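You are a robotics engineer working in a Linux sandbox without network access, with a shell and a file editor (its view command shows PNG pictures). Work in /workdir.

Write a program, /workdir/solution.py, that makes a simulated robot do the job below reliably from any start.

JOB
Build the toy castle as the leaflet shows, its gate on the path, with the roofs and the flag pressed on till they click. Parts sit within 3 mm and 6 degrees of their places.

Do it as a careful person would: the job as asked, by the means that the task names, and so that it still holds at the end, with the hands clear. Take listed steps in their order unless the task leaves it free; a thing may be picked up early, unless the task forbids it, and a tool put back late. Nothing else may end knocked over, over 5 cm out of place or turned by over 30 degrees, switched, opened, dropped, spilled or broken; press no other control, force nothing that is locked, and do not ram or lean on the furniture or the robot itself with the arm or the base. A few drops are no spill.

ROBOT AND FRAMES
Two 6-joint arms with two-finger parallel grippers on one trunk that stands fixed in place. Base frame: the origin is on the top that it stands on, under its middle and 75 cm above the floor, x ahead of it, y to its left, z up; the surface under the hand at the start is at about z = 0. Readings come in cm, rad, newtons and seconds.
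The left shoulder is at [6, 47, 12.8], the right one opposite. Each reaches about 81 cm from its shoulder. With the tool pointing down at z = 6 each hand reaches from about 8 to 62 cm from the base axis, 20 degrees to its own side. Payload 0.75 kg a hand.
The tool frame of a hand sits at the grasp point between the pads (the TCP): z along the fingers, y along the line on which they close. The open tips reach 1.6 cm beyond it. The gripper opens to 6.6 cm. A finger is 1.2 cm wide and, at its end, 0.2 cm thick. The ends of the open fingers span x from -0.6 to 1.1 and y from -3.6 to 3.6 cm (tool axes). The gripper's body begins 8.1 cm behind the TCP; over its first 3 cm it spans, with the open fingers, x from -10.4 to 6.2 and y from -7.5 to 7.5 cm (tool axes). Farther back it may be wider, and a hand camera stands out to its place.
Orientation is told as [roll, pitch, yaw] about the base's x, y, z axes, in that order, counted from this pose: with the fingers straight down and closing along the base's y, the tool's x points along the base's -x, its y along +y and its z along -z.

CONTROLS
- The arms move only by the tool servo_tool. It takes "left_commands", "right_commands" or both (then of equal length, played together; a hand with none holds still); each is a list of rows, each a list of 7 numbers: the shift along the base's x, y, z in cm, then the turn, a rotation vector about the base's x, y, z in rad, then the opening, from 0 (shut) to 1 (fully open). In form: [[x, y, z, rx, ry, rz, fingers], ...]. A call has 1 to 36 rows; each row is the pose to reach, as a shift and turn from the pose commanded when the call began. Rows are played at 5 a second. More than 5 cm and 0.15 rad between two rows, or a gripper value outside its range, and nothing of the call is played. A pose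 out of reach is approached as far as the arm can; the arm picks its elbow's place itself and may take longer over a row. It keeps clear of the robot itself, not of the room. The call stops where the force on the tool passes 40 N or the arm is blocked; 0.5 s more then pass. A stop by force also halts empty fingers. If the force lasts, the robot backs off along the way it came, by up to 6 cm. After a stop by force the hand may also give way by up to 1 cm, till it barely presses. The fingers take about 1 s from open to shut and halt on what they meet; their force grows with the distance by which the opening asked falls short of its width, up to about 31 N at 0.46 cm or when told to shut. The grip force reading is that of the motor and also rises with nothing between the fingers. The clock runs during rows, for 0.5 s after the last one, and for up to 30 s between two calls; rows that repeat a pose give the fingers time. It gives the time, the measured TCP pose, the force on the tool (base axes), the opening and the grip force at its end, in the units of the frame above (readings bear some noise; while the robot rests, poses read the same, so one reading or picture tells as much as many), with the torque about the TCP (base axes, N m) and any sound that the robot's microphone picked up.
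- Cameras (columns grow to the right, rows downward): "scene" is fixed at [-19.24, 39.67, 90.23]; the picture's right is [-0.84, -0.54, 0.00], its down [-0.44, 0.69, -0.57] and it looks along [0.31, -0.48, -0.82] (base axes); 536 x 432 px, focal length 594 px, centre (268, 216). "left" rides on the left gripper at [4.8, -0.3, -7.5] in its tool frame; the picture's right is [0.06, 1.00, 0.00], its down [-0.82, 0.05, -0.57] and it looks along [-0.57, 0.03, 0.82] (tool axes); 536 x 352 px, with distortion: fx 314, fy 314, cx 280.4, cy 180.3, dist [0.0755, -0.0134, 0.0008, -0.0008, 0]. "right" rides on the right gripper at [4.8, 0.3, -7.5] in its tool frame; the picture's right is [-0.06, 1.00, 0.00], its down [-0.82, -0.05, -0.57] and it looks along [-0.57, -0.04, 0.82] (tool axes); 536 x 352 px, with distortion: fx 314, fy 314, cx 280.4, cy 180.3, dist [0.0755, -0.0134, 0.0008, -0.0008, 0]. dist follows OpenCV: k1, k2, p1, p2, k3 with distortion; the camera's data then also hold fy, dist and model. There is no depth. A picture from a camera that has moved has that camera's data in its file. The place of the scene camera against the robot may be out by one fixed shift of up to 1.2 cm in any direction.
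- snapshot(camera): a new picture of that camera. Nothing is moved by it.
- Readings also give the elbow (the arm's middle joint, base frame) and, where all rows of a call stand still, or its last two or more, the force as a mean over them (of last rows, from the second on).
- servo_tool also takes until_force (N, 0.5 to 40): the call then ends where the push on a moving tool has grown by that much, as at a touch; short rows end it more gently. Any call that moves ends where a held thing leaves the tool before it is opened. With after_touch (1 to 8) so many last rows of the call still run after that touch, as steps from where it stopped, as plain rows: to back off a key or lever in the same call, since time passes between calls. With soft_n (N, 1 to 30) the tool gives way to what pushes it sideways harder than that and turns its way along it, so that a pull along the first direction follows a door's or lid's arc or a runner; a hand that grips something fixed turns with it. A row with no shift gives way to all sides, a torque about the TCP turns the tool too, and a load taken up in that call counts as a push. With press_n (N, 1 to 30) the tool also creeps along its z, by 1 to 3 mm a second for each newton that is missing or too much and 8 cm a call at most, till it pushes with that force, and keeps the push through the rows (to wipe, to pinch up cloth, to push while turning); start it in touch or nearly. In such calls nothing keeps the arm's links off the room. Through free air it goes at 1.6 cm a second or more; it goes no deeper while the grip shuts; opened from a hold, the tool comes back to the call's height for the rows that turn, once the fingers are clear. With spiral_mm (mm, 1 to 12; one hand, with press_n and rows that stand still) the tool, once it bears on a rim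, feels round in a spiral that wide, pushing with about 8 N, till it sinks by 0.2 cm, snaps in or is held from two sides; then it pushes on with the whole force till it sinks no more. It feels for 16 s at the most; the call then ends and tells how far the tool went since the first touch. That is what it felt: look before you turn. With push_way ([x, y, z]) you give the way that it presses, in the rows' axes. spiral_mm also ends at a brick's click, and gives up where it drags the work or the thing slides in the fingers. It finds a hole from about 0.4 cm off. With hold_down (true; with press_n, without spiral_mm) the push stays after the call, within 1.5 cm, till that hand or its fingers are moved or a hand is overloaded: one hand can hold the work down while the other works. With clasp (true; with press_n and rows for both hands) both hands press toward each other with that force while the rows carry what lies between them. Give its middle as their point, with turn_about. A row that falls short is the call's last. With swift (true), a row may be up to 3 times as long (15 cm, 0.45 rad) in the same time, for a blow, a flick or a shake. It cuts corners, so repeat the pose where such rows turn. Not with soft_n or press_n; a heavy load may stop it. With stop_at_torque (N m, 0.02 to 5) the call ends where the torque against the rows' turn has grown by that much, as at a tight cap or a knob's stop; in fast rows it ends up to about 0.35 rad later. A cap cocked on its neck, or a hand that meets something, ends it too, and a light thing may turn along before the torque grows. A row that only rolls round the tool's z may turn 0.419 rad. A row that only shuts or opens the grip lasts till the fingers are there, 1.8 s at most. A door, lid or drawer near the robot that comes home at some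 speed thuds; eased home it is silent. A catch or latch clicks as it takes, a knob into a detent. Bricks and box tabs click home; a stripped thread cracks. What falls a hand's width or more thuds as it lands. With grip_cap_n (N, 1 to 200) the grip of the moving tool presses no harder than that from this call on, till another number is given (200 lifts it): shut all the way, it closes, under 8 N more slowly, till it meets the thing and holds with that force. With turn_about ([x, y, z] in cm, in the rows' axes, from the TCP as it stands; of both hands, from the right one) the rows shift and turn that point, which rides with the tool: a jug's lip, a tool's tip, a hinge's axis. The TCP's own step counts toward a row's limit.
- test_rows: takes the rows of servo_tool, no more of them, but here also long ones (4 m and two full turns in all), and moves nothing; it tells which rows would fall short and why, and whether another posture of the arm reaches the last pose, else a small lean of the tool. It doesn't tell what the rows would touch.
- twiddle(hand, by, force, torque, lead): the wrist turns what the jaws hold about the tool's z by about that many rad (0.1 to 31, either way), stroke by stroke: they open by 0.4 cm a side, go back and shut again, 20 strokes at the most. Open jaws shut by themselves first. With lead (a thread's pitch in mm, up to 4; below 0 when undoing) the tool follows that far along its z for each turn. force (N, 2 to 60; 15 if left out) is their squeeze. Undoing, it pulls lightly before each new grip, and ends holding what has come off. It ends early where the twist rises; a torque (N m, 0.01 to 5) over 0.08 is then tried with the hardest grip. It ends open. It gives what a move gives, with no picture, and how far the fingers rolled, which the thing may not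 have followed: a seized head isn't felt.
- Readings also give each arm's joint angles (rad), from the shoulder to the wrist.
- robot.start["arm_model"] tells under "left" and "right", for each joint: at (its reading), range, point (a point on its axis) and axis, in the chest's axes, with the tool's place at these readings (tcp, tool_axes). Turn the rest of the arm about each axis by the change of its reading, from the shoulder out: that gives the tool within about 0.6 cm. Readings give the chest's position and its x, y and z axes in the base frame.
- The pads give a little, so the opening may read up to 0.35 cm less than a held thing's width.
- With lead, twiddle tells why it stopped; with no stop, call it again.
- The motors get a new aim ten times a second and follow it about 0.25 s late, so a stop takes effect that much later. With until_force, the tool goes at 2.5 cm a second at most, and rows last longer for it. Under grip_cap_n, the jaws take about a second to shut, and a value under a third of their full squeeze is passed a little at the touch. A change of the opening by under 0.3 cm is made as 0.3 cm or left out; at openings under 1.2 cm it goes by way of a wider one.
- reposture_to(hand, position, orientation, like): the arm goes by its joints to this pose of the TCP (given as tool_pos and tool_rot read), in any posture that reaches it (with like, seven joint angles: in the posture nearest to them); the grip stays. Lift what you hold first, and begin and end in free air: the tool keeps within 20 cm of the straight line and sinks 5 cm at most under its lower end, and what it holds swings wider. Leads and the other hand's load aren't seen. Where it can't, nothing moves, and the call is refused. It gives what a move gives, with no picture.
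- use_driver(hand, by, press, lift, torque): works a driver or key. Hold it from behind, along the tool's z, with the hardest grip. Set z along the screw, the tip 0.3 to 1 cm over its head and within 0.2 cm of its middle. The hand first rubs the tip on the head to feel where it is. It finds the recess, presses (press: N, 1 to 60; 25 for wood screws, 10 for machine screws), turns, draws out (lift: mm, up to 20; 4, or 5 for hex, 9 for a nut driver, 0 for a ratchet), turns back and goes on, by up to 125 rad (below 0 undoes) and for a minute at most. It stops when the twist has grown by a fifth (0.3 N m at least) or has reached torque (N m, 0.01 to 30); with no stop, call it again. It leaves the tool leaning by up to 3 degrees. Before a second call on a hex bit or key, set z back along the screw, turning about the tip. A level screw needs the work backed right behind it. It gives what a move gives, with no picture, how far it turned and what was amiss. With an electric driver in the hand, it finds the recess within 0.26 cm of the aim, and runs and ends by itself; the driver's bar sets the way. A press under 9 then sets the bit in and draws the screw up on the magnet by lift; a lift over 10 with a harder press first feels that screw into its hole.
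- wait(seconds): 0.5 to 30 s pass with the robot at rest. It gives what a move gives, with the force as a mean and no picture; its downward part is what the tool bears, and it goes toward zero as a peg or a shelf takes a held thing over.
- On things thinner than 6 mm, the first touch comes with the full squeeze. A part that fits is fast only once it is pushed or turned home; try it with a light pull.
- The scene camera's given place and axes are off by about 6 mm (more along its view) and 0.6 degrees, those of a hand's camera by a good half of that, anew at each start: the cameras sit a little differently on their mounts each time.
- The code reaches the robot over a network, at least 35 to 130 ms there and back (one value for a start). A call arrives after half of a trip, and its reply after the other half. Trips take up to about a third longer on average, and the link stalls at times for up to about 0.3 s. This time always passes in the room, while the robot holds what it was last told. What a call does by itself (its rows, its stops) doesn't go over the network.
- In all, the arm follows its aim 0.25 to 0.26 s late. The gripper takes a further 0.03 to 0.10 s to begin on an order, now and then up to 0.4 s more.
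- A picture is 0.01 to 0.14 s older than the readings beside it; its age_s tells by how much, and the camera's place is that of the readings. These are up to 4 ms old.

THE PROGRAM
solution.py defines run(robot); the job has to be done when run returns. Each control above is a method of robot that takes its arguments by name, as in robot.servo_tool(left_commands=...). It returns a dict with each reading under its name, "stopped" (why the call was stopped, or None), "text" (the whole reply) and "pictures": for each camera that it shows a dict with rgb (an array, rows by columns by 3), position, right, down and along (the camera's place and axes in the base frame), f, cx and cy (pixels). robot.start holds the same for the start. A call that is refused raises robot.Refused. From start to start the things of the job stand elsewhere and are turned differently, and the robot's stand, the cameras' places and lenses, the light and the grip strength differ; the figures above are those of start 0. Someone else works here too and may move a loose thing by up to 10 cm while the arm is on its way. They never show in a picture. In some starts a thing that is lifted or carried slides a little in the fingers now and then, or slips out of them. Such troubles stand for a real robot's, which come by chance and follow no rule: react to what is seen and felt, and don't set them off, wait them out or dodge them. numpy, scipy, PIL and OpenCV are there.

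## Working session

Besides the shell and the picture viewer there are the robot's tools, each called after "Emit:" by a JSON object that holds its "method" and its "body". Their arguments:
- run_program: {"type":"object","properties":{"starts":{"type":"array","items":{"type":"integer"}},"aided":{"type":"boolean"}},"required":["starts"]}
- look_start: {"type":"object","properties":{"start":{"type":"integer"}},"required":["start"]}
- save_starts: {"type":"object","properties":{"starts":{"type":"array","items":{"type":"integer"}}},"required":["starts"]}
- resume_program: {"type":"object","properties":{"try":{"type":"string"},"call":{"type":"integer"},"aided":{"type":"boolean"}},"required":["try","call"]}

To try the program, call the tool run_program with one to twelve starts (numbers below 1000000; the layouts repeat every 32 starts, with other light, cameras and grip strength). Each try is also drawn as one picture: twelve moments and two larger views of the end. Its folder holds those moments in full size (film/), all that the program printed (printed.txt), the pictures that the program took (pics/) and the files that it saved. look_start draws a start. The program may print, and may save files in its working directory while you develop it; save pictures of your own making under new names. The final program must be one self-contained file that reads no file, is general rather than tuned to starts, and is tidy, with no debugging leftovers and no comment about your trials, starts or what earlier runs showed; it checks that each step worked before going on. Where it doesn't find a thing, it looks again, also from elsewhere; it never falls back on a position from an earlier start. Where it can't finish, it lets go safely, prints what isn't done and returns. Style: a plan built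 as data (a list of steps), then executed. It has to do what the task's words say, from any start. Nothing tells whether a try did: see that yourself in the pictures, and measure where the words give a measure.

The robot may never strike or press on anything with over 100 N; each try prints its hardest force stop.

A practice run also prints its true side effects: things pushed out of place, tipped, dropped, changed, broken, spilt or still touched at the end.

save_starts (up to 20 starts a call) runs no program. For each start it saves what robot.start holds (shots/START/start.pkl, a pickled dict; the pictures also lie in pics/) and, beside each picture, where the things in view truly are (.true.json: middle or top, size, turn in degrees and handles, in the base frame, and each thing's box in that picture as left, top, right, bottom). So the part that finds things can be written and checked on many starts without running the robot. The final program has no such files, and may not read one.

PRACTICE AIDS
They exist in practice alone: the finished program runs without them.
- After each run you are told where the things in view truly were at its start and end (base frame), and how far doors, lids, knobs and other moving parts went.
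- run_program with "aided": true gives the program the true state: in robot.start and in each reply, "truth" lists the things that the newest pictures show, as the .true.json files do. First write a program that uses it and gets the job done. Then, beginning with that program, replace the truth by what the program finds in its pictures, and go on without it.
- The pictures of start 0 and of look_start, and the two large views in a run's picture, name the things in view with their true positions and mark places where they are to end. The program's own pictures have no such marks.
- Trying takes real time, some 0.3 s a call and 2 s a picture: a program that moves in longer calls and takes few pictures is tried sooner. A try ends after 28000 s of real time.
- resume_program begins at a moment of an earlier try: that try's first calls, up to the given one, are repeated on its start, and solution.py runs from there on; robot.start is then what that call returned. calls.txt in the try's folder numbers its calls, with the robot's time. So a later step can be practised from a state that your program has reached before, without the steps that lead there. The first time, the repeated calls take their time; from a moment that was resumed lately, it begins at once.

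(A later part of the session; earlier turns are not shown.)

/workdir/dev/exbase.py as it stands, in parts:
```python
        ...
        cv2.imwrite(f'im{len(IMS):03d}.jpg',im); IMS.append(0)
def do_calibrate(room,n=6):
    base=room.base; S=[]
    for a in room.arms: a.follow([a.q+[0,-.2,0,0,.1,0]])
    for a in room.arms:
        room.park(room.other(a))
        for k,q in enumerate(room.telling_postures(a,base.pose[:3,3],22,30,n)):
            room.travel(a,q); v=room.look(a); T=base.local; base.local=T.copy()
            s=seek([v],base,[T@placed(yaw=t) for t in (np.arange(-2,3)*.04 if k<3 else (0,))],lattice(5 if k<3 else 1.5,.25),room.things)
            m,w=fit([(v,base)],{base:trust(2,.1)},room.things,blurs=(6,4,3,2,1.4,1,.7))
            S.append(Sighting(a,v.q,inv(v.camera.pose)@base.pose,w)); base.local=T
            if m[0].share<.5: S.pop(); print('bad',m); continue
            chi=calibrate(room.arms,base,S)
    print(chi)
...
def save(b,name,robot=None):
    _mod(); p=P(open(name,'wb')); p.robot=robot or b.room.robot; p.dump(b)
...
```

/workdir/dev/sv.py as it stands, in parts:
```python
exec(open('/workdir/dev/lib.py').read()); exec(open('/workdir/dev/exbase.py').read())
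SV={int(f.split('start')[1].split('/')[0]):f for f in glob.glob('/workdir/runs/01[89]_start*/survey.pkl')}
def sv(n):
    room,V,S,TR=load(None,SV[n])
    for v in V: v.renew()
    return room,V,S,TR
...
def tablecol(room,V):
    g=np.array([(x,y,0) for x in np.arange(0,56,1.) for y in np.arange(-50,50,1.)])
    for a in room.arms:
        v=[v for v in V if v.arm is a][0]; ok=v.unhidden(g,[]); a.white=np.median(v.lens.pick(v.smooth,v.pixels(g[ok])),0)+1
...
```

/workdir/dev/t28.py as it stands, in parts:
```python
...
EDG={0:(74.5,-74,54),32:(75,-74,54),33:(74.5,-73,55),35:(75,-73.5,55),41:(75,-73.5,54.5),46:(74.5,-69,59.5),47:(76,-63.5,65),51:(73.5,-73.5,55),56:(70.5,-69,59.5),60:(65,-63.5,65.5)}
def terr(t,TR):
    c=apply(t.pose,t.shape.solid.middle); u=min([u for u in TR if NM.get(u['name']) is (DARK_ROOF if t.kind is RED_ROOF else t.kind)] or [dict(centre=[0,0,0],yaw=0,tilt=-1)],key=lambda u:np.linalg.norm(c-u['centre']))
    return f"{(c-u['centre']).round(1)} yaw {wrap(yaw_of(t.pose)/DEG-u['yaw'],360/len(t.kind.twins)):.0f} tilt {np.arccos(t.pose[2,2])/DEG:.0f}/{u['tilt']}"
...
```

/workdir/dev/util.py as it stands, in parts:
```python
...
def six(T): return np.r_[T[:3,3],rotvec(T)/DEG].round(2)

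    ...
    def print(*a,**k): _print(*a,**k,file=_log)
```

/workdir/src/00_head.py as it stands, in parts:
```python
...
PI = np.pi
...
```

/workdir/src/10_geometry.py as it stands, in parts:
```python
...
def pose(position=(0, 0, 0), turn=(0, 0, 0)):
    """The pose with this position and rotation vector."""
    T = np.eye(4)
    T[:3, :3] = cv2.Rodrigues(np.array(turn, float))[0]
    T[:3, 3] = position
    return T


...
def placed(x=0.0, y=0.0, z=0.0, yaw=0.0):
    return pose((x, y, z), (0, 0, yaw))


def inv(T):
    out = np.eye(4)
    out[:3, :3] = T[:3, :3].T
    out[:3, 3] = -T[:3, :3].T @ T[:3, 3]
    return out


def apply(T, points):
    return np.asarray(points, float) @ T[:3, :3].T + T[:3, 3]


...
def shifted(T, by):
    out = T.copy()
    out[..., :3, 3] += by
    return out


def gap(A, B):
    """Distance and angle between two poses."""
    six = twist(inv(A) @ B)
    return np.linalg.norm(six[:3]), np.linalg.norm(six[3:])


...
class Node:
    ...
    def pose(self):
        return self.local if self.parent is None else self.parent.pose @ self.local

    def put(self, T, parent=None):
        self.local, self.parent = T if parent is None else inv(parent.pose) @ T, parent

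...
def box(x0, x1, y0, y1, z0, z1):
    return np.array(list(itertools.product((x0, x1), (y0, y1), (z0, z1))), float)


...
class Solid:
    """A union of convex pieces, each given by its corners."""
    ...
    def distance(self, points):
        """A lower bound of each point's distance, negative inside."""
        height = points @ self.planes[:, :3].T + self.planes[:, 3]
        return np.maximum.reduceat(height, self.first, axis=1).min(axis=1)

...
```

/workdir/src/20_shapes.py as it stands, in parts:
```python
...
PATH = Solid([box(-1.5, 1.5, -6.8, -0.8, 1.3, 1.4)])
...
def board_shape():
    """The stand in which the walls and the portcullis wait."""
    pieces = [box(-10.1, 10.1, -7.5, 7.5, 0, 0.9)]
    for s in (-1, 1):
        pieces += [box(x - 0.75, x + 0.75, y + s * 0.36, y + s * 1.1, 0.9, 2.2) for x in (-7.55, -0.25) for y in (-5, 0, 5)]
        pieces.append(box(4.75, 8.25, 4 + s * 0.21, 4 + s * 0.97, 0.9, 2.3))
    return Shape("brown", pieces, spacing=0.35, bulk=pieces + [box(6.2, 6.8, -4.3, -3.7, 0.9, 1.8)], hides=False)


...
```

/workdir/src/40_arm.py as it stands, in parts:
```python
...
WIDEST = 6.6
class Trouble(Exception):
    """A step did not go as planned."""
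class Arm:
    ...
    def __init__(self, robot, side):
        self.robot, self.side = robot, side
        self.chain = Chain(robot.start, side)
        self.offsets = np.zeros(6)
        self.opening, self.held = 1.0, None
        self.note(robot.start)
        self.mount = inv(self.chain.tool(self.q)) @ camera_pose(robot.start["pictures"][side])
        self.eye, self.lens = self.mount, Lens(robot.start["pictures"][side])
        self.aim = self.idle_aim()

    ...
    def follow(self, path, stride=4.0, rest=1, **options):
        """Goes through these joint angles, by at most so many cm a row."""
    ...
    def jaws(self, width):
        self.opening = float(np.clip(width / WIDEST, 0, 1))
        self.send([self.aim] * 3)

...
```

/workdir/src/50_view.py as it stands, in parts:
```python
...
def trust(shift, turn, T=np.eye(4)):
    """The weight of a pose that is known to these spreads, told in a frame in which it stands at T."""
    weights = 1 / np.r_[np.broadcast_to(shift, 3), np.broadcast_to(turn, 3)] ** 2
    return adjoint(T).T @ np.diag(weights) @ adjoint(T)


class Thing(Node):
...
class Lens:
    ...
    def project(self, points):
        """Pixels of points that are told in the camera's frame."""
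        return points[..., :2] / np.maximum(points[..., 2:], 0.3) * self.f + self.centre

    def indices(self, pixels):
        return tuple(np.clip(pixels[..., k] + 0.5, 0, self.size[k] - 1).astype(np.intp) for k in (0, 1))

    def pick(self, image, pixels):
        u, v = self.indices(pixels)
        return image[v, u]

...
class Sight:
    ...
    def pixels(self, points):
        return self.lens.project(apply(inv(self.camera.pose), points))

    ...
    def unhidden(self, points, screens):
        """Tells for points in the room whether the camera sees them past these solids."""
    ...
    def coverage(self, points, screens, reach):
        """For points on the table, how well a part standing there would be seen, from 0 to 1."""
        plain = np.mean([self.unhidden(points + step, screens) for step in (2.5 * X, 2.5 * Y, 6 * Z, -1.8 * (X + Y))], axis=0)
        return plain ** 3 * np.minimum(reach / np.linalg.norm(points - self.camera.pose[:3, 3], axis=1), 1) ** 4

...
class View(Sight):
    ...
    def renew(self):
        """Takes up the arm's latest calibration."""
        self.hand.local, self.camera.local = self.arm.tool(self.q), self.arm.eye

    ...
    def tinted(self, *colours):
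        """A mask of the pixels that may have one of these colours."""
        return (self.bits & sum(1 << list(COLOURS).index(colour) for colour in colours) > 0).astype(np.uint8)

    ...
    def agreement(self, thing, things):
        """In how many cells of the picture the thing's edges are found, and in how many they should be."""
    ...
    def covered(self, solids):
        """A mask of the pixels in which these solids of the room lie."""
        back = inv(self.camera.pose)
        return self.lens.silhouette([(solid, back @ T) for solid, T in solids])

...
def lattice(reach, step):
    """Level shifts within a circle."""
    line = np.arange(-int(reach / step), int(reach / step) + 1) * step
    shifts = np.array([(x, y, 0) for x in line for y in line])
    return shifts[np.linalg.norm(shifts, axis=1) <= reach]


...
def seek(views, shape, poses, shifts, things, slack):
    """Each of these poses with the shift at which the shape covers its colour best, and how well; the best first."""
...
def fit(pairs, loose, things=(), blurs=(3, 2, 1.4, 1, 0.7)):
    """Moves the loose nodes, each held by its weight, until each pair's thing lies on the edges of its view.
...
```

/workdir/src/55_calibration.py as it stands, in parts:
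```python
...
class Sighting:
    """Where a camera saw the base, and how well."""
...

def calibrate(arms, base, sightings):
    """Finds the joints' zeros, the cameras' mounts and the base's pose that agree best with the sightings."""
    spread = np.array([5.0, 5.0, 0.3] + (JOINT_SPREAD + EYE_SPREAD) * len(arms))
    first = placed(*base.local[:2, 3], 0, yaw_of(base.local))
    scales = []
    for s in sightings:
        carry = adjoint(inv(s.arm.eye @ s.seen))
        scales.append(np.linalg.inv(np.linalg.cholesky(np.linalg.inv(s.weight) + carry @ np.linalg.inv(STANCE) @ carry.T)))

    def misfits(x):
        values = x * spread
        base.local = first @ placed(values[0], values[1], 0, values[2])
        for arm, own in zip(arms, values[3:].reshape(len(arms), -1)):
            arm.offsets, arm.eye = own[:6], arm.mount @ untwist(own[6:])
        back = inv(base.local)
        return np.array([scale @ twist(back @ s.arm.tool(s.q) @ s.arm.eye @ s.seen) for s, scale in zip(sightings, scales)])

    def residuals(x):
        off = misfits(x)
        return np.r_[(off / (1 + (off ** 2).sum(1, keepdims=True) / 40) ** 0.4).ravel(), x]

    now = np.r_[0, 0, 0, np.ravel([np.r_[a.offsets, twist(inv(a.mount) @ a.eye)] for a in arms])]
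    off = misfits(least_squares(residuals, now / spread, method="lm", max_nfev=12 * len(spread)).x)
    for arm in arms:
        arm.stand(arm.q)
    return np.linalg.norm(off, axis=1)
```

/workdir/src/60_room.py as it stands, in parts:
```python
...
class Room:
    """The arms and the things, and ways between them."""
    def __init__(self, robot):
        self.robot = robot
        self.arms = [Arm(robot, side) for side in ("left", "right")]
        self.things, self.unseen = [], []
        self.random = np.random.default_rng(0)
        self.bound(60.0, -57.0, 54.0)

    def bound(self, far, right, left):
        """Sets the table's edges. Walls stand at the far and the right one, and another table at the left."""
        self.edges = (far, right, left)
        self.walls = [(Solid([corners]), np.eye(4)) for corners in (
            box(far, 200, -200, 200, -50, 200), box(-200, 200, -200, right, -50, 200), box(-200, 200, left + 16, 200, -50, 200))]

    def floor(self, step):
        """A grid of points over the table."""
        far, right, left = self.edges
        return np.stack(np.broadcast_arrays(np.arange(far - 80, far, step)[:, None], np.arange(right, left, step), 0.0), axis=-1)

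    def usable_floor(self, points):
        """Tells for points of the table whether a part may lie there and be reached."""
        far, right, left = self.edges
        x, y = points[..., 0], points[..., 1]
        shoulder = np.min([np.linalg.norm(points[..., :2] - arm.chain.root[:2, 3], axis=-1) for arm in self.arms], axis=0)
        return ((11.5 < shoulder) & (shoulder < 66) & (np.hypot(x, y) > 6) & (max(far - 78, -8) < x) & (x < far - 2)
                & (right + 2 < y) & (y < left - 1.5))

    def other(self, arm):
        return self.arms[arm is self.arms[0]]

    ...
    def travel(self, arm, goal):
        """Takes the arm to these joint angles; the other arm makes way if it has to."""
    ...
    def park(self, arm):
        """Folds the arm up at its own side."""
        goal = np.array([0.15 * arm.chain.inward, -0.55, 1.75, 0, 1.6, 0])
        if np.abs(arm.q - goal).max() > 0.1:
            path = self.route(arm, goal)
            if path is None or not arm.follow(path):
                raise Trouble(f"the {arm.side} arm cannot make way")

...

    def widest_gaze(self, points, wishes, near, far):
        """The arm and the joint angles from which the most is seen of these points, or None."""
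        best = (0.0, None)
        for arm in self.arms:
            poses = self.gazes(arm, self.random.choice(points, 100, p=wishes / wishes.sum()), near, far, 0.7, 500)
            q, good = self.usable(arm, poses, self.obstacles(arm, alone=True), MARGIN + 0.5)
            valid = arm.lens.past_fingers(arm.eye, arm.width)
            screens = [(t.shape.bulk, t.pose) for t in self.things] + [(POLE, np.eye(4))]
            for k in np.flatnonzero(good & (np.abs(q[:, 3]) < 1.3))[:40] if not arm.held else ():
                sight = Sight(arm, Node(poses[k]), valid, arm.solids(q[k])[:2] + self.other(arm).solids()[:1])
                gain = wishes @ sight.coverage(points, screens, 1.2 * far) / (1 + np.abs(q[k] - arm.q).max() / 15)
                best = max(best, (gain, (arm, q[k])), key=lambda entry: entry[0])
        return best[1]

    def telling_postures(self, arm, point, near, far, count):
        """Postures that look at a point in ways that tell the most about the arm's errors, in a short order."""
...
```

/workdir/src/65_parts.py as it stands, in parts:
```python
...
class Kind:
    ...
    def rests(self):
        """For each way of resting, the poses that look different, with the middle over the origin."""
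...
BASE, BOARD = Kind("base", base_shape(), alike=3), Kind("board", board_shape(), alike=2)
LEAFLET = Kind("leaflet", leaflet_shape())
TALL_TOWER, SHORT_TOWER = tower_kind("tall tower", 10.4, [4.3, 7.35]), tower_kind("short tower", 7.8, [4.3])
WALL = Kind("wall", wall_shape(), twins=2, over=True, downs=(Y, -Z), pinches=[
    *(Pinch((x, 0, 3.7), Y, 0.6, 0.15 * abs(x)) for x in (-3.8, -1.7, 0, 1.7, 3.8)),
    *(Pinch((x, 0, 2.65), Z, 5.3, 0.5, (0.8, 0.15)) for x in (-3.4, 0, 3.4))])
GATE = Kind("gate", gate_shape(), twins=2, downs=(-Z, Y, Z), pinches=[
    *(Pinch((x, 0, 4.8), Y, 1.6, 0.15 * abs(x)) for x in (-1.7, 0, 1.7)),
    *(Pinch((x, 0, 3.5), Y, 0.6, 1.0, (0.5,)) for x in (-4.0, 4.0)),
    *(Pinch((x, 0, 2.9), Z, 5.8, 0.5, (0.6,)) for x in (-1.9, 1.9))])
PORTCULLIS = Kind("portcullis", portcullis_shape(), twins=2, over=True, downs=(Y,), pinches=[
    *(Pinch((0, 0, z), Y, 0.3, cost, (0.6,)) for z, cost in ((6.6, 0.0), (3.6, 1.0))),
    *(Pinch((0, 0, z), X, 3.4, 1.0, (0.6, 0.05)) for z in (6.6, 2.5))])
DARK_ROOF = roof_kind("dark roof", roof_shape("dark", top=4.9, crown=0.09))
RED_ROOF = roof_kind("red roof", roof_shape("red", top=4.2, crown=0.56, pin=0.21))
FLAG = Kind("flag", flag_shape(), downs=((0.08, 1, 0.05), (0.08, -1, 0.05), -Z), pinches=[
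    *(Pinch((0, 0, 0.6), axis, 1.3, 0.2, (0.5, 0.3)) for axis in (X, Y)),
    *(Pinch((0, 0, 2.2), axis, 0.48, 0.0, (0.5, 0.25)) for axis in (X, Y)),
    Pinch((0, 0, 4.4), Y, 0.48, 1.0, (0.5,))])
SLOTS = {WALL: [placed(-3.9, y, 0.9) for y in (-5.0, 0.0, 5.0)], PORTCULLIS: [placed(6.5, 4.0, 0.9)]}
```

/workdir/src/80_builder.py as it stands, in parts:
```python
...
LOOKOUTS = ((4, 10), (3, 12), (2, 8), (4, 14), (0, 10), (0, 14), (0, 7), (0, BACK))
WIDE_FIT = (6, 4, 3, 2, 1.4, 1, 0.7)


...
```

View /workdir/view/a.png

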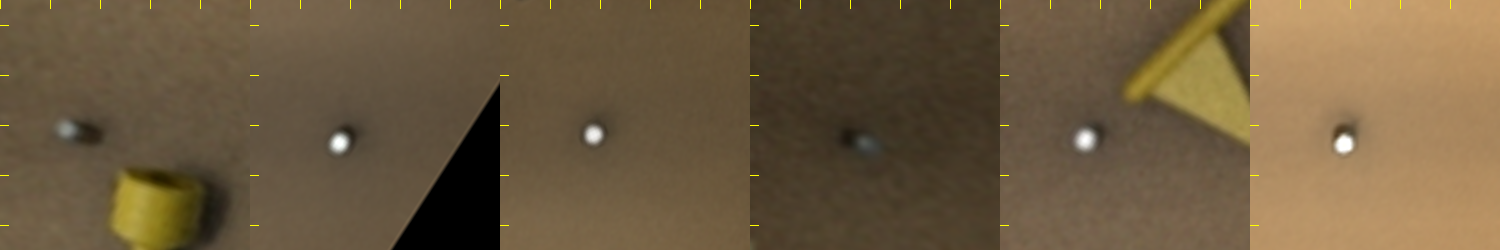

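```bash
cd /workdir; sed -i 's/box(6.2, 6.8, -4.3, -3.7, 0.9, 1.8)/box(5.65, 6.15, -4.4, -3.9, 0.9, 1.7)/' src/20_shapes.py
cat > src/78_finder.py <<'E'


# ---------------------------------------------------------------- recognising things

WIDE_FIT = (6, 4, 3, 2, 1.4, 1, 0.7)
SURE, FAIR = 0.78, 0.55


def resting(thing, shift=0.5, lift=0.15, tilt=0.02):
    """How well the pose of a thing is known that rests on something level."""
    middle = apply(thing.pose, thing.shape.solid.middle)
    return trust((shift, shift, lift), (tilt, tilt, 0.15), shifted(thing.pose, -middle))


def merit(views, thing, things):
    """How well a thing's edges and colour agree with the views, from 0 to 1."""
    (cover, _), = seek(views, thing.shape, [thing.pose], np.zeros((1, 3)), [t for t in things if t is not thing], 0.1)
    hits, count = sum(view.agreement(thing, things) for view in views)
    return np.sqrt(cover * hits / (count + 10))


def turn_right(views, thing, things):
    """Of the turns in which the thing looks alike, gives it the one that agrees best; tells by what lead."""
    local, scores = thing.local, []
    for alike in thing.kind.alike:
        thing.local = local @ alike
        scores.append(sum(view.agreement(thing, things) for view in views) @ (1.0, -0.7))
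    thing.local = local @ thing.kind.alike[np.argmax(scores)]
    return np.diff(sorted([-np.inf] + scores))[-1]


@dataclass(order=True)
class Find:
    """A thing as it was recognised, with its merit and its lead over the turns that look alike."""
    merit: float = 0.0
    lead: float = np.inf
    thing: Thing = field(default=None, compare=False)

    @property
    def sure(self):
        return self.merit > SURE and self.lead > 20


def settle(views, thing, things, spreads, blurs=WIDE_FIT, turning=True):
    """Lays a resting thing on the edges of the views."""
    pairs, hands = [(view, thing) for view in views], {view.hand: view.hand.local for view in views}
    loose, lead = {hand: trust(0.1, 0.003) for hand in hands}, np.inf
    fit(pairs, {thing: resting(thing, *spreads), **loose}, things, blurs)
    if turning and len(thing.kind.alike) > 1:
        lead = turn_right(views, thing, things)
        fit(pairs, {thing: resting(thing, *spreads), **loose}, things, (2, 1))
    found = Find(merit(views, thing, things), lead, thing)
    for hand, local in hands.items():
        hand.local = local
    return found


def recognise(views, kind, poses, step, things, free=(0.15, 0.02), turning=True):
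    """The thing of this kind that suits the views best, sought up to ten steps away from these poses."""
    best = Find()
    for cover, T in seek(views, kind.shape, poses, lattice(10 * step, step), things, step / 2)[:3] if views else ():
        if cover > 0.3 and best.merit < 0.82:
            blurs = (10, 8) * (step > 0.5) + WIDE_FIT
            best = max(best, settle(views, Thing(kind, T), things, (step + 0.3, *free), blurs, turning))
    return best


# ---------------------------------------------------------------- looking over the table

FLOORS = ("table", "brown", "green")
LOOSE_PARTS = [[BOARD], [TALL_TOWER, SHORT_TOWER, SHORT_TOWER], [RED_ROOF], [DARK_ROOF, DARK_ROOF],
               [WALL, WALL, GATE], [PORTCULLIS], [FLAG]]


def slab(height):
    return [(Solid([box(-80, 120, -120, 120, -5, height)]), np.eye(4))]


class Finder:
    """Looks over the table and finds the things on it."""

    def __init__(self, room):
        self.room, self.views = room, []

    # -- looking

    def look(self, arm, q):
        self.room.travel(arm, q)
        self.views.append(self.room.look(arm))
        return self.views[-1]

    def screens(self):
        return [(thing.shape.bulk, thing.pose) for thing in self.room.things if thing.shape.hides]

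    def best_views(self, point, count=4):
        """The views that show this point of the table best."""
        scores = [view.coverage(point[None] * (1, 1, 0), self.screens(), 28)[0] for view in self.views]
        return [self.views[k] for k in np.argsort(scores)[::-1][:count] if scores[k] > max(0.004, 0.03 * max(scores))]

    def sweep(self, enough=0.4):
        """Looks where the table has been seen least; tells whether there was such a place."""
        points = self.room.floor(4.0)
        points, screens = points[self.room.usable_floor(points)], self.screens()
        points = points[np.all([solid.distance(apply(inv(T), points)) > 2 for solid, T in screens], axis=0)] if screens else points
        wishes = np.prod([np.ones(len(points))] + [1 - 0.8 * view.coverage(points, screens, 55) for view in self.views], axis=0)
        gaze = self.room.widest_gaze(points, wishes ** 2, 36, 50) if (wishes > enough).sum() > 8 else None
        if gaze:
            self.room.park(self.room.other(gaze[0]))
            self.look(*gaze)
        return bool(gaze)

    def look_closer(self, point):
        gaze = self.room.widest_gaze(point[None], np.ones(1), 20, 30) or self.room.widest_gaze(point[None], np.ones(1), 30, 45)
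        if gaze:
            self.look(*gaze)

    # -- finding

    def lead(self, shape, duds=()):
        """The spot of the table at which the views agree best on a patch of a shape's colour that is not explained."""
        points = self.room.floor(0.5) + Z
        known = [(t.shape.solid, t.pose) for t in self.room.things if t.shape.colour == shape.colour]
        known += [(t.shape.bulk, t.pose) for t in self.room.things if t.kind is LEAFLET]
        known += [(PATH, t.pose) for t in self.room.things if t.kind is BASE and shape.colour == "tan"]
        votes, voters = np.zeros((2, *points.shape[:2]))
        for view in self.views:
            unknown = view.valid & ~cv2.dilate(view.covered(known + view.screens), np.ones((11, 11), np.uint8))
            patches = cv2.medianBlur(view.tinted(shape.colour), 5) & unknown
            away = cv2.distanceTransform(1 - patches, cv2.DIST_L2, 3)
            seen = apply(inv(view.camera.pose), points)
            at = view.lens.indices(view.lens.project(seen))[::-1]
            weight = unknown[at] * (seen[..., 2] > 5) / (1 + (seen ** 2).sum(-1) / 1000)
            yes = away[at] * seen[..., 2] < 0.6 * view.lens.f
            no = ~yes & (view.tinted(*FLOORS)[at] > 0)
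            votes, voters = votes + weight * (yes - 1.5 * no), voters + weight * (yes | no)
        votes = np.maximum(votes, 0) / (voters + 0.5) * self.room.usable_floor(points)
        votes = cv2.GaussianBlur(votes, (0, 0), shape.solid.radius * 0.7)
        for dud in duds:
            votes[np.linalg.norm(points - dud, axis=-1) < shape.solid.radius + 1] = 0
        return points.reshape(-1, 3)[votes.argmax()] * (1, 1, 0) if votes.max() > 0.04 else None

    def identify(self, kinds, point):
        """The thing of one of these kinds that lies about this point of the table."""
        views, things, best = self.best_views(point), self.room.things, Find()
        step = 0.3 if kinds[0].shape.solid.radius < 8 else 0.6
        floors = [0.0] + [height for t in things for kind, height in ((BOARD, 0.9), (BASE, 1.33))
                          if t.kind is kind and step < 0.5 and t.shape.bulk.distance(apply(inv(t.pose), [point]))[0] < 3]
        for way, kind, height in itertools.product(range(3), dict.fromkeys(kinds), floors):
            if way < len(kind.rests) and best.merit < (0.82 if way else 1):
                poses = [shifted(T, point + height * Z) for T in kind.rests[way]]
                free = (0.6, 0.2) if len(floors) > 1 or kind is FLAG else (0.15, 0.02)
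                best = max(best, recognise(views, kind, poses, step, things, free))
        return best

    def examine(self, point, guess):
        """Makes a guess about this point of the table, and again after closer looks while it is not sure."""
        found = guess()
        for _ in range(3):
            if found.sure and len(self.best_views(point)) > 1:
                break
            self.look_closer(point)
            found = guess()
            if found.merit < 0.35:
                break
        NOTE(self, point, found)  #DEV
        if found.merit > FAIR:
            self.room.things.append(found.thing)
            return found.thing
        return None

    def find_in_slots(self, kinds):
        """Finds the parts that stand in the board, and strikes them off the list."""
        for board, kind in itertools.product(self.room.all_of(BOARD), SLOTS):
            for T in board.pose @ np.array(SLOTS[kind]):
                taken = any(gap(thing.pose, T)[0] < 2 for thing in self.room.all_of(kind))
                if kind in kinds and not taken:
                    point = T[:3, 3] * (1, 1, 0)
                    if self.examine(point, lambda: recognise(self.best_views(point), kind, [T], 0.12, self.room.things,
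                                                             (0.1, 0.03), False)):
                        kinds.remove(kind)
                        self.room.things[-1].put(self.room.things[-1].pose, board)

    def find(self, kinds):
        """Finds a thing for each of these kinds, which have one colour."""
        kinds, duds = list(kinds), []
        self.find_in_slots(kinds)
        for _ in range(14):
            point = self.lead(kinds[0].shape, duds) if kinds else None
            if point is not None:
                def guess():
                    anew = self.lead(kinds[0].shape, duds)
                    near = anew is not None and np.linalg.norm(anew - point) < 7
                    return self.identify(kinds, anew if near else point)
                thing = self.examine(point, guess)
                if thing:
                    kinds.remove(thing.kind)
                else:
                    duds.append(point)
            elif not (kinds and self.sweep(0.1)):
                break

    def find_missing(self):
        for kinds in LOOSE_PARTS:
            missing = list(kinds)
            for thing in self.room.things:
                if thing.kind in missing:
                    missing.remove(thing.kind)
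            if missing:
                self.find(missing)

    # -- the first survey

    def glance(self, arm):
        """A look over the middle of the table, which also tells the table's colour."""
        points = self.room.floor(2.0)
        points = points[self.room.usable_floor(points) & (points[..., 0] < 38)]
        wishes = 1 / (1 + (np.linalg.norm(points - (25, 0, 0), axis=1) / 12) ** 4)
        gaze = self.room.widest_gaze(points, wishes, 42, 55, [arm])
        if gaze is None:
            raise Trouble("no place to look over the table from")
        self.room.park(self.room.other(arm))
        view = self.look(*gaze)
        arm.white = np.median(view.lens.pick(view.smooth, view.pixels(points[view.unhidden(points, [])])), axis=0) + 1
        return view

    def find_base(self):
        room = self.room
        for arm in room.arms * 3:
            view = self.glance(arm)
            self.views, point = [view], None
            point = self.lead(BASE.shape)
            if point is not None and not room.things:
                poses = [shifted(T, point) for T in BASE.rests[0]]
                found = recognise([view], BASE, poses, 0.6, [], (2.0, 0.1))
                NOTE(self, point, found)  #DEV
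                room.things = [found.thing] if found.merit > FAIR + 0.1 else []
            if room.things and all(one.white is not None for one in room.arms):
                room.base, self.views = room.things[0], []
                return
        raise Trouble("the base is nowhere to be seen")

    def calibrate_on_base(self, sightings, near, far, count):
        """Takes each arm through postures in which it sees the base, and calibrates it by them."""
        room, base = self.room, self.room.base
        for arm in room.arms:
            room.park(room.other(arm))
            wanted = count + sum(s.arm is arm for s in sightings)
            for q in itertools.chain(*(room.telling_postures(arm, base.pose[:3, 3], near, far, count) for _ in range(2))):
                if sum(s.arm is arm for s in sightings) < wanted:
                    view = self.look(arm, q)
                    poses = [base.pose @ placed(yaw=yaw) for yaw in np.arange(-2, 3) * 0.07]
                    seen = Thing(BASE, seek([view], BASE.shape, poses, lattice(10, 0.6), [], 0.3)[0][1])
                    weight = fit([(view, seen)], {seen: trust(2, 0.1)}, (), (10, 8) + WIDE_FIT)
                    print("   sighting", arm.side, round(merit([view], seen, ()), 2), six(inv(base.pose) @ seen.pose))  #DEV
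                    if merit([view], seen, ()) > FAIR + 0.1:
                        sightings.append(Sighting(arm, view.q, inv(view.camera.pose) @ seen.pose, weight))
                        misfits = calibrate(room.arms, base, sightings)
            if sum(s.arm is arm for s in sightings) < wanted - 1:
                raise Trouble(f"the {arm.side} camera does not find the base")
        print("   misfits", misfits.round(1))  #DEV
        for view in self.views:
            view.renew()

    def find_leaflet(self):
        for _ in range(5):
            poses = [[placed(55, y, 0, yaw - PI / 2) for yaw in np.arange(-5, 6) * 0.08] for y in (-24, -8, 8, 24)]
            found = max(recognise(self.views, LEAFLET, some, 1.3, []) for some in poses)
            if found.merit > FAIR:
                found = recognise(self.views, LEAFLET, [found.thing.pose], 0.6, [])
                NOTE(self, found.thing.pose[:3, 3], found)  #DEV
                self.room.things.append(found.thing)
                return True
            self.sweep(0.0)
        return False

    def find_edges(self):
        """Finds how far the table reaches."""
        points = np.stack(np.broadcast_arrays(np.arange(20.0, 85)[:, None], np.arange(-85.0, 85), 0.0), axis=-1).reshape(-1, 3)
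        votes = sum(view.unhidden(points, self.screens()) * (view.lens.pick(view.tinted("table"), view.pixels(points)) - 0.5)
                    for view in self.views)
        x, y = points[votes > 0, :2].T
        self.room.bound(np.sort(x)[-15] - 1, np.sort(y)[10] + 1, np.sort(y)[-10])

    def survey(self):
        """Calibrates the arms and finds all things, keeping the hands above whatever has not been seen yet."""
        room, sightings = self.room, []
        for arm in room.arms:
            arm.jaws(WIDEST)
            arm.follow([arm.q - (0, 0.3, 0, 0, 0, 0)])
        room.unseen = slab(27)
        self.find_base()
        self.calibrate_on_base(sightings, 40, 50, 3)
        if not self.find_leaflet():
            raise Trouble("the leaflet is nowhere to be seen")
        room.unseen = slab(11)
        self.calibrate_on_base(sightings, 24, 32, 5)
        turn_right(self.views, room.base, room.things)
        for _ in range(6):
            self.find_edges()
            if not self.sweep():
                break
        self.find_missing()
        room.unseen = []
E
python3 - <<'E'
s=open('/workdir/src/78_finder.py').read()
s=s.replace('''            self.views, point = [view], None
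            point =''','''            self.views = [view]
            point =''')
open('/workdir/src/78_finder.py','w').write(s)
s=open('/workdir/src/60_room.py').read()
s=s.replace("self.bound(60.0, -57.0, 54.0)","self.bound(59.0, -57.0, 54.0)")
s=s.replace('''    def other(self, arm):''','''    def all_of(self, kind):
        return [thing for thing in self.things if thing.kind is kind]

    def other(self, arm):''')
s=s.replace("def widest_gaze(self, points, wishes, near, far):","def widest_gaze(self, points, wishes, near, far, arms=None):").replace('''        best = (0.0, None)
        for arm in self.arms:''','''        best = (0.0, None)
        for arm in arms or self.arms:''')
open('/workdir/src/60_room.py','w').write(s)
s=open('/workdir/src/40_arm.py').read()
s=s.replace("self.opening, self.held = 1.0, None","self.opening, self.held, self.white = 1.0, None, None")
open('/workdir/src/40_arm.py','w').write(s)
s=open('/workdir/src/80_builder.py').read()
s=s.replace("WIDE_FIT = (6, 4, 3, 2, 1.4, 1, 0.7)\n","")
open('/workdir/src/80_builder.py','w').write(s)
s=open('/workdir/dev/exbase.py').read()
i=s.index('def do_calibrate'); j=s.index('KN={')
s=s[:i]+'''def NOTE(F,point,f):
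    t=f.thing; print(f'  note {point[:2].round(0)} {f.merit:.2f} lead {f.lead:.0f}',t and t.kind.name,t and six(t.pose),'views',len(F.views))
'''+s[j:]
open('/workdir/dev/exbase.py','w').write(s)
E
cat > dev/ex13.py <<'E'
def run(robot):
    import traceback; t0=time.process_time()
    room=Room(robot); F=Finder(room)
    try: F.survey()
    except Exception: print(traceback.format_exc())
    print('edges',room.edges,'things',len(room.things),'views',len(F.views),'cpu',time.process_time()-t0)
    save(F,'survey.pkl',robot)
E
cat > dev/t32.py <<'E'
exec(open('/workdir/dev/t28.py').read().split("if __name__")[0])
for n in map(int,sys.argv[1:]):
    room,V,S,TR=sv(n); tablecol(room,V); room.bound(59,-57,54); F=Finder(room); F.views=[v for v in V if v.tag=='cal40']; room.things=[room.base]; print('==',n)
    F.look_closer=lambda p:print('    closer',p); F.sweep=lambda *a:print('   sweep')
    t0=time.time(); F.find_leaflet(); print(terr(room.things[-1],TR),time.time()-t0)
    F.views=[v for v in V if v.tag in('cal40','cal24','sweep')]; F.find_edges(); print(room.edges,EDG[n]); 
    if n==33: F.find_missing(); print(len(room.things),time.time()-t0)
E
python3 dev/t32.py 0 32 33 35 41 46 47 51 56 60
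```

```text
== 0
  note [ 54. -14.] 0.76 lead inf leaflet [ 54.21 -13.59   0.3   -1.35   1.31 -85.96] views 6
[-2.7 -0.6  0.4] yaw 0 tilt 2/0 1.6654353141784668
(np.float64(73.0), np.float64(-73.0), np.float64(54.0)) (74.5, -74, 54)
== 32
  note [ 54. -13.] 0.78 lead inf leaflet [ 54.17 -13.4    0.24  -1.71   1.11 -86.21] views 6
[-2.7 -0.4  0.4] yaw -0 tilt 2/0 1.6643950939178467
(np.float64(79.0), np.float64(-73.0), np.float64(54.0)) (75, -74, 54)
== 33
  note [ 59. -12.] 0.73 lead inf leaflet [ 59.15 -12.13   0.11  -1.59   1.38 -89.15] views 6
[-2.4  0.2  0.2] yaw -0 tilt 2/0 1.4828824996948242
(np.float64(73.0), np.float64(-72.0), np.float64(55.0)) (74.5, -73, 55)
  note [ 30. -31.] 0.80 lead 201 board [ 29.87 -33.27  -0.01  -0.23  -0.02 -89.95] views 20
  note [29. 23.] 0.83 lead 37 tall tower [ 28.6   21.92   0.02   0.08   0.21 -70.1 ] views 20
  note [42. 12.] 0.90 lead 39 short tower [ 42.08  12.54  -0.02   0.09  -0.57 164.98] views 20
    closer [31.5 29.5  0. ]
    closer [31.5 29.5  0. ]
    closer [31.5 29.5  0. ]
  note [32. 30.] 0.86 lead 6 short tower [  31.68   29.67   -0.08   -0.07   -0.2  -111.31] views 20
  note [46. 38.] 0.82 lead inf red roof [ 46.22  37.81   0.03  -0.06   0.38 -12.  ] views 20
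  note [11.  8.] 0.80 lead inf dark roof [10.67  7.65  0.05  0.12  0.16 28.33] views 20
  note [23. 30.] 0.86 lead inf dark roof [23.2  30.62  0.05 -0.1   0.36 18.84] views 20
  note [ 25. -29.] 0.83 lead inf wall [ 24.87 -29.47   0.9    0.47  -0.48 -89.84] views 20
  note [ 30. -29.] 0.79 lead inf wall [ 29.84 -29.47   0.86  -0.94   0.04 -90.33] views 20
  note [  5. -30.] 0.92 lead inf gate [  7.82 -30.6    0.05   0.58   0.52 141.02] views 20
    closer [ 33.876 -39.767   0.   ]
    closer [ 33.876 -39.767   0.   ]
    closer [ 33.876 -39.767   0.   ]
  note [ 34. -40.] 0.67 lead inf portcullis [ 33.8  -39.84   0.89   0.26   0.25 -89.35] views 20
  note [ 40. -40.] 0.82 lead inf flag [ 44.56 -40.44   0.5   70.26 -77.5  -76.72] views 20
14 10.145912885665894
== 35
  note [58.  4.] 0.70 lead inf leaflet [ 58.04   3.98   0.27  -1.41   1.2  -80.89] views 6
[-2.5 -0.3  0.4] yaw 0 tilt 2/0 1.5177500247955322
(np.float64(74.0), np.float64(-72.0), np.float64(55.0)) (75, -73.5, 55)
== 41
  note [59. -8.] 0.70 lead inf leaflet [ 58.58  -8.27   0.26  -2.27  -0.93 -87.2 ] views 6
[-2.6  0.6  0.3] yaw -1 tilt 2/0 1.601611852645874
(np.float64(74.0), np.float64(-73.0), np.float64(54.0)) (75, -73.5, 54.5)
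== 46
  note [ 56. -12.] 0.63 lead inf leaflet [ 55.75 -12.43   0.22  -0.53   0.5  -83.37] views 6
[-2.5  1.6  0.3] yaw -0 tilt 1/0 1.374394416809082
(np.float64(73.0), np.float64(-68.0), np.float64(60.0)) (74.5, -69, 59.5)
== 47
  note [53. -4.] 0.76 lead inf leaflet [ 53.12  -4.43   0.26  -1.22   1.43 -93.26] views 6
[-1.4  0.4  0.4] yaw 1 tilt 2/0 1.6281590461730957
(np.float64(77.0), np.float64(-72.0), np.float64(65.0)) (76, -63.5, 65)
== 51
  note [ 59. -10.] 0.75 lead inf leaflet [ 59.19  -9.65   0.07  -1.65   1.94 -86.8 ] views 6
[-2.5 -0.3  0.2] yaw -1 tilt 2/0 1.6697235107421875
(np.float64(71.0), np.float64(-73.0), np.float64(55.0)) (73.5, -73.5, 55)
== 56
  note [54.  7.] 0.69 lead inf leaflet [ 54.13   7.36   0.16  -0.38   0.81 -96.36] views 6
[-1.5 -0.3  0.2] yaw -0 tilt 1/0 1.5437192916870117
(np.float64(69.0), np.float64(-68.0), np.float64(59.0)) (70.5, -69, 59.5)
== 60
  note [48. -4.] 0.75 lead inf leaflet [ 47.75  -3.68   0.27  -1.47   1.39 -89.79] views 6
[-2.1  0.1  0.4] yaw 0 tilt 2/0 1.7128925323486328
(np.float64(64.0), np.float64(-62.0), np.float64(65.0)) (65, -63.5, 65.5)
```

```bash
cd /workdir; grep -h "gripped" runs/017_start4/log.txt runs/017_start18/log.txt runs/016*/log.txt | cut -c1-150 | head -30; grep -h "sound\|click" runs/01[67]*/log.txt | head; sed -n 1,200p runs/017_start18/log.txt | grep -A42 "left wall" | cut -c1-120
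```

```text
   gripped 4.32 4.4 [-0.06 -0.06  0.11 -0.    0.36 -0.09] [ 4.3 -2.  11. ] 
   gripped 4.3 4.4 [-0.    0.11  0.19 -0.41 -0.06  0.05] [ 2.3 -0.7  6.3] 
   gripped 4.32 4.4 [-0.1  -0.1   0.09  0.01  0.14  0.13] [0.8 0.  5.7] 
   gripped 4.32 4.4 [-0.04  0.04  0.02 -0.18  0.26  0.02] [ 2.2 -6.9 11.4] 
   gripped 4.28 4.4 [ 0.   -0.07  0.05 -0.06  0.27 -0.03] [-0.3  0.3  6.4] 
   gripped 0.48 0.6 [-0.02  0.11  0.01  0.04  0.18 -0.03] [ 1.7 -0.6  7.7] 
   gripped 0.48 0.6 [-0.06  0.09  0.1   0.16  0.15 -0.06] [0.6 0.  4.8] 
   gripped 1.53 1.6 [-0.05  0.11  0.09 -0.14  0.11 -0.34] [-2.3 -1.4  3.1] 
   gripped 0.2 0.3 [-0.02  0.1   0.02  0.15  0.06  0.18] [-1.7 -0.7  4.5] 
   gripped 5.13 5.2 [-0.01  0.14  0.07 -0.55  0.33 -0.08] [-1.7  4.2  3.2] 
   gripped 5.13 5.2 [-0.   -0.2  -0.01  0.48 -0.41 -0.07] [6.1 7.4 5.7] 
   gripped 4.32 4.4 [ 0.04  0.    0.05 -0.2   0.05 -0.19] [-6.9  1.3  1.6] 
   gripped 0.0 4.4 [ 0.    0.02  0.21  0.03  0.2  -0.24] [ 0.8 -1.1  2.9] 
   gripped 4.32 4.4 [-0.09  0.01  0.02  0.    0.19  0.15] [ 3.6 -2.9 11.9] 
===== left wall
SAVED s3.pkl t 233.9
  pick right 1.0 [ -0.25   0.     4.5  180.     0.     0.  ]
   [21] t244 face Match(count=126, hits=104) [-0.24  0.39  0.02  0.14  0.44 -0.05]
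       -0.7  -0.1 z   0.2 b 0.0 F [2. 1. 6.] [-3. -1.  1.] 
   gripped 0.48 0.6 [-0.02  0.11  0.01  0.04  0.18 -0.03] [ 1.7 -0.6  7.7] 
   [22] t255 in hand Match(count=51, hits=36) [-0.34  0.03  0.48  0.88 -3.49 -0.36]
  put 1.3 0.0
   [23] t258 in hand Match(count=53, hits=41) [ 0.17  0.02 -0.15 -1.05  0.43  0.33]
   [24] t262 watch [(65, 78), (130, 211), (127, 190), (123, 137), (43, 51), (6, 10), (0, 0), (51, 60)] [ 1.01  0.07  0.5
       -0.4   0.4 z -11.2 b 0.0 F [11. 20.  4.] [-30.  18.  -1.] 
        0.2  -0.8 z  10.1 b 0.0 F [11. 22.  4.] [-8.  0.  7.] 
        0.4  -0.4 z   7.0 b 0.9 F [10. 20.  4.] [-4. -1.  7.] 
        0.4   0.4 z   5.1 b 3.1 F [10. 19.  5.] [-1. -3.  7.] 
       -0.1  -0.7 z  -0.0 b 1.0 F [11. 21.  3.] [-5. -2.  6.] 
       -0.4  -0.6 z  10.5 b 0.2 F [ 8. 16.  2.] [-4. -2.  7.] 
       -0.5  -0.6 z  10.7 b 0.6 F [ 4.  8. -1.] [-4. -2.  8.] 
       -0.5  -0.6 z  11.0 b 1.1 F [ 1.  2. -3.] [-3. -2.  8.] 
       -0.8  -0.1 z  11.2 b 1.6 F [ 2.  2. -3.] [-2. -2.  8.] 
       -0.7   0.1 z  11.5 b 3.0 F [-2. -4. -5.] [-1. -3.  7.] 
       -0.3   0.1 z  11.7 b 4.4 F [ 1.  1. -2.] [-1. -3.  7.] 
        0.2   1.0 z  11.7 b 5.7 F [2. 6. 0.] [ 3. -6.  8.] 
        0.9   1.7 z  11.7 b 6.8 F [ 6. 13.  2.] [ 7. -7.  6.] 
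        0.2  -0.2 z   7.7 b 4.1 F [ 2.  5. -2.] [ 0. -4.  7.] 
        0.2  -0.3 z   7.8 b 5.4 F [3. 7. 1.] [ 0. -4.  7.] 
        0.2  -0.4 z   8.0 b 6.7 F [4. 7. 0.] [ 0. -3.  7.] 
        0.2  -0.4 z   8.0 b 7.9 F [ 6. 11.  2.] [ 0. -3.  7.] 
        0.4  -0.0 z   7.8 b 9.0 F [3. 6. 3.] [ 3. -4.  7.] 
   blocked at (np.float64(0.33287918411602924), np.float64(0.038789839260893445))
   [26] t262 watch [(75, 92), (114, 190), (142, 180), (84, 97), (42, 51), (6, 6), (0, 0), (40, 46)] [ 0.14 -0.04  0.03 -
   [28] t262 watch [(73, 92), (120, 193), (143, 184), (88, 99), (42, 51), (7, 8), (0, 0), (44, 48)] [-0.03 -0.05  0.03 -
        0.1   0.1 z   9.8 b 0.1 F [ 5. 13.  0.] [0. 1. 2.] 
        0.3  -0.0 z   9.9 b 1.4 F [ 6. 11.  1.] [-1.  0. -1.] 
        0.4  -0.1 z   9.9 b 2.6 F [ 7. 16.  3.] [-1. -1. -1.] 
        0.1  -0.8 z   6.8 b 0.7 F [ 9. 20.  3.] [-3.  1. -2.] 
       -0.4  -0.7 z   6.9 b 1.0 F [ 4.  9. -0.] [-2.  3. -2.] 
       -0.3  -0.7 z   7.1 b 1.3 F [ 2.  6. -1.] [-2.  3. -2.] 
       -0.3  -0.5 z   7.4 b 1.8 F [-1. -5. -5.] [-1.  2. -2.] 
        0.2   0.8 z   9.4 b 4.1 F [ -5. -10.  -7.] [ 4.  0. -2.] 
        0.3   0.9 z   9.7 b 5.5 F [ 2.  6. -0.] [ 5. -0. -2.] 
        0.5   0.7 z   8.5 b 5.6 F [ 7. 16.  3.] [ 5.  0. -1.] 
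        0.2   0.1 z   5.9 b 4.2 F [ 8. 18.  4.] [ 4.  0. -1.] 
       -0.2  -0.6 z   3.8 b 3.3 F [ 9. 18.  4.] [ 2.  2. -1.] 
```

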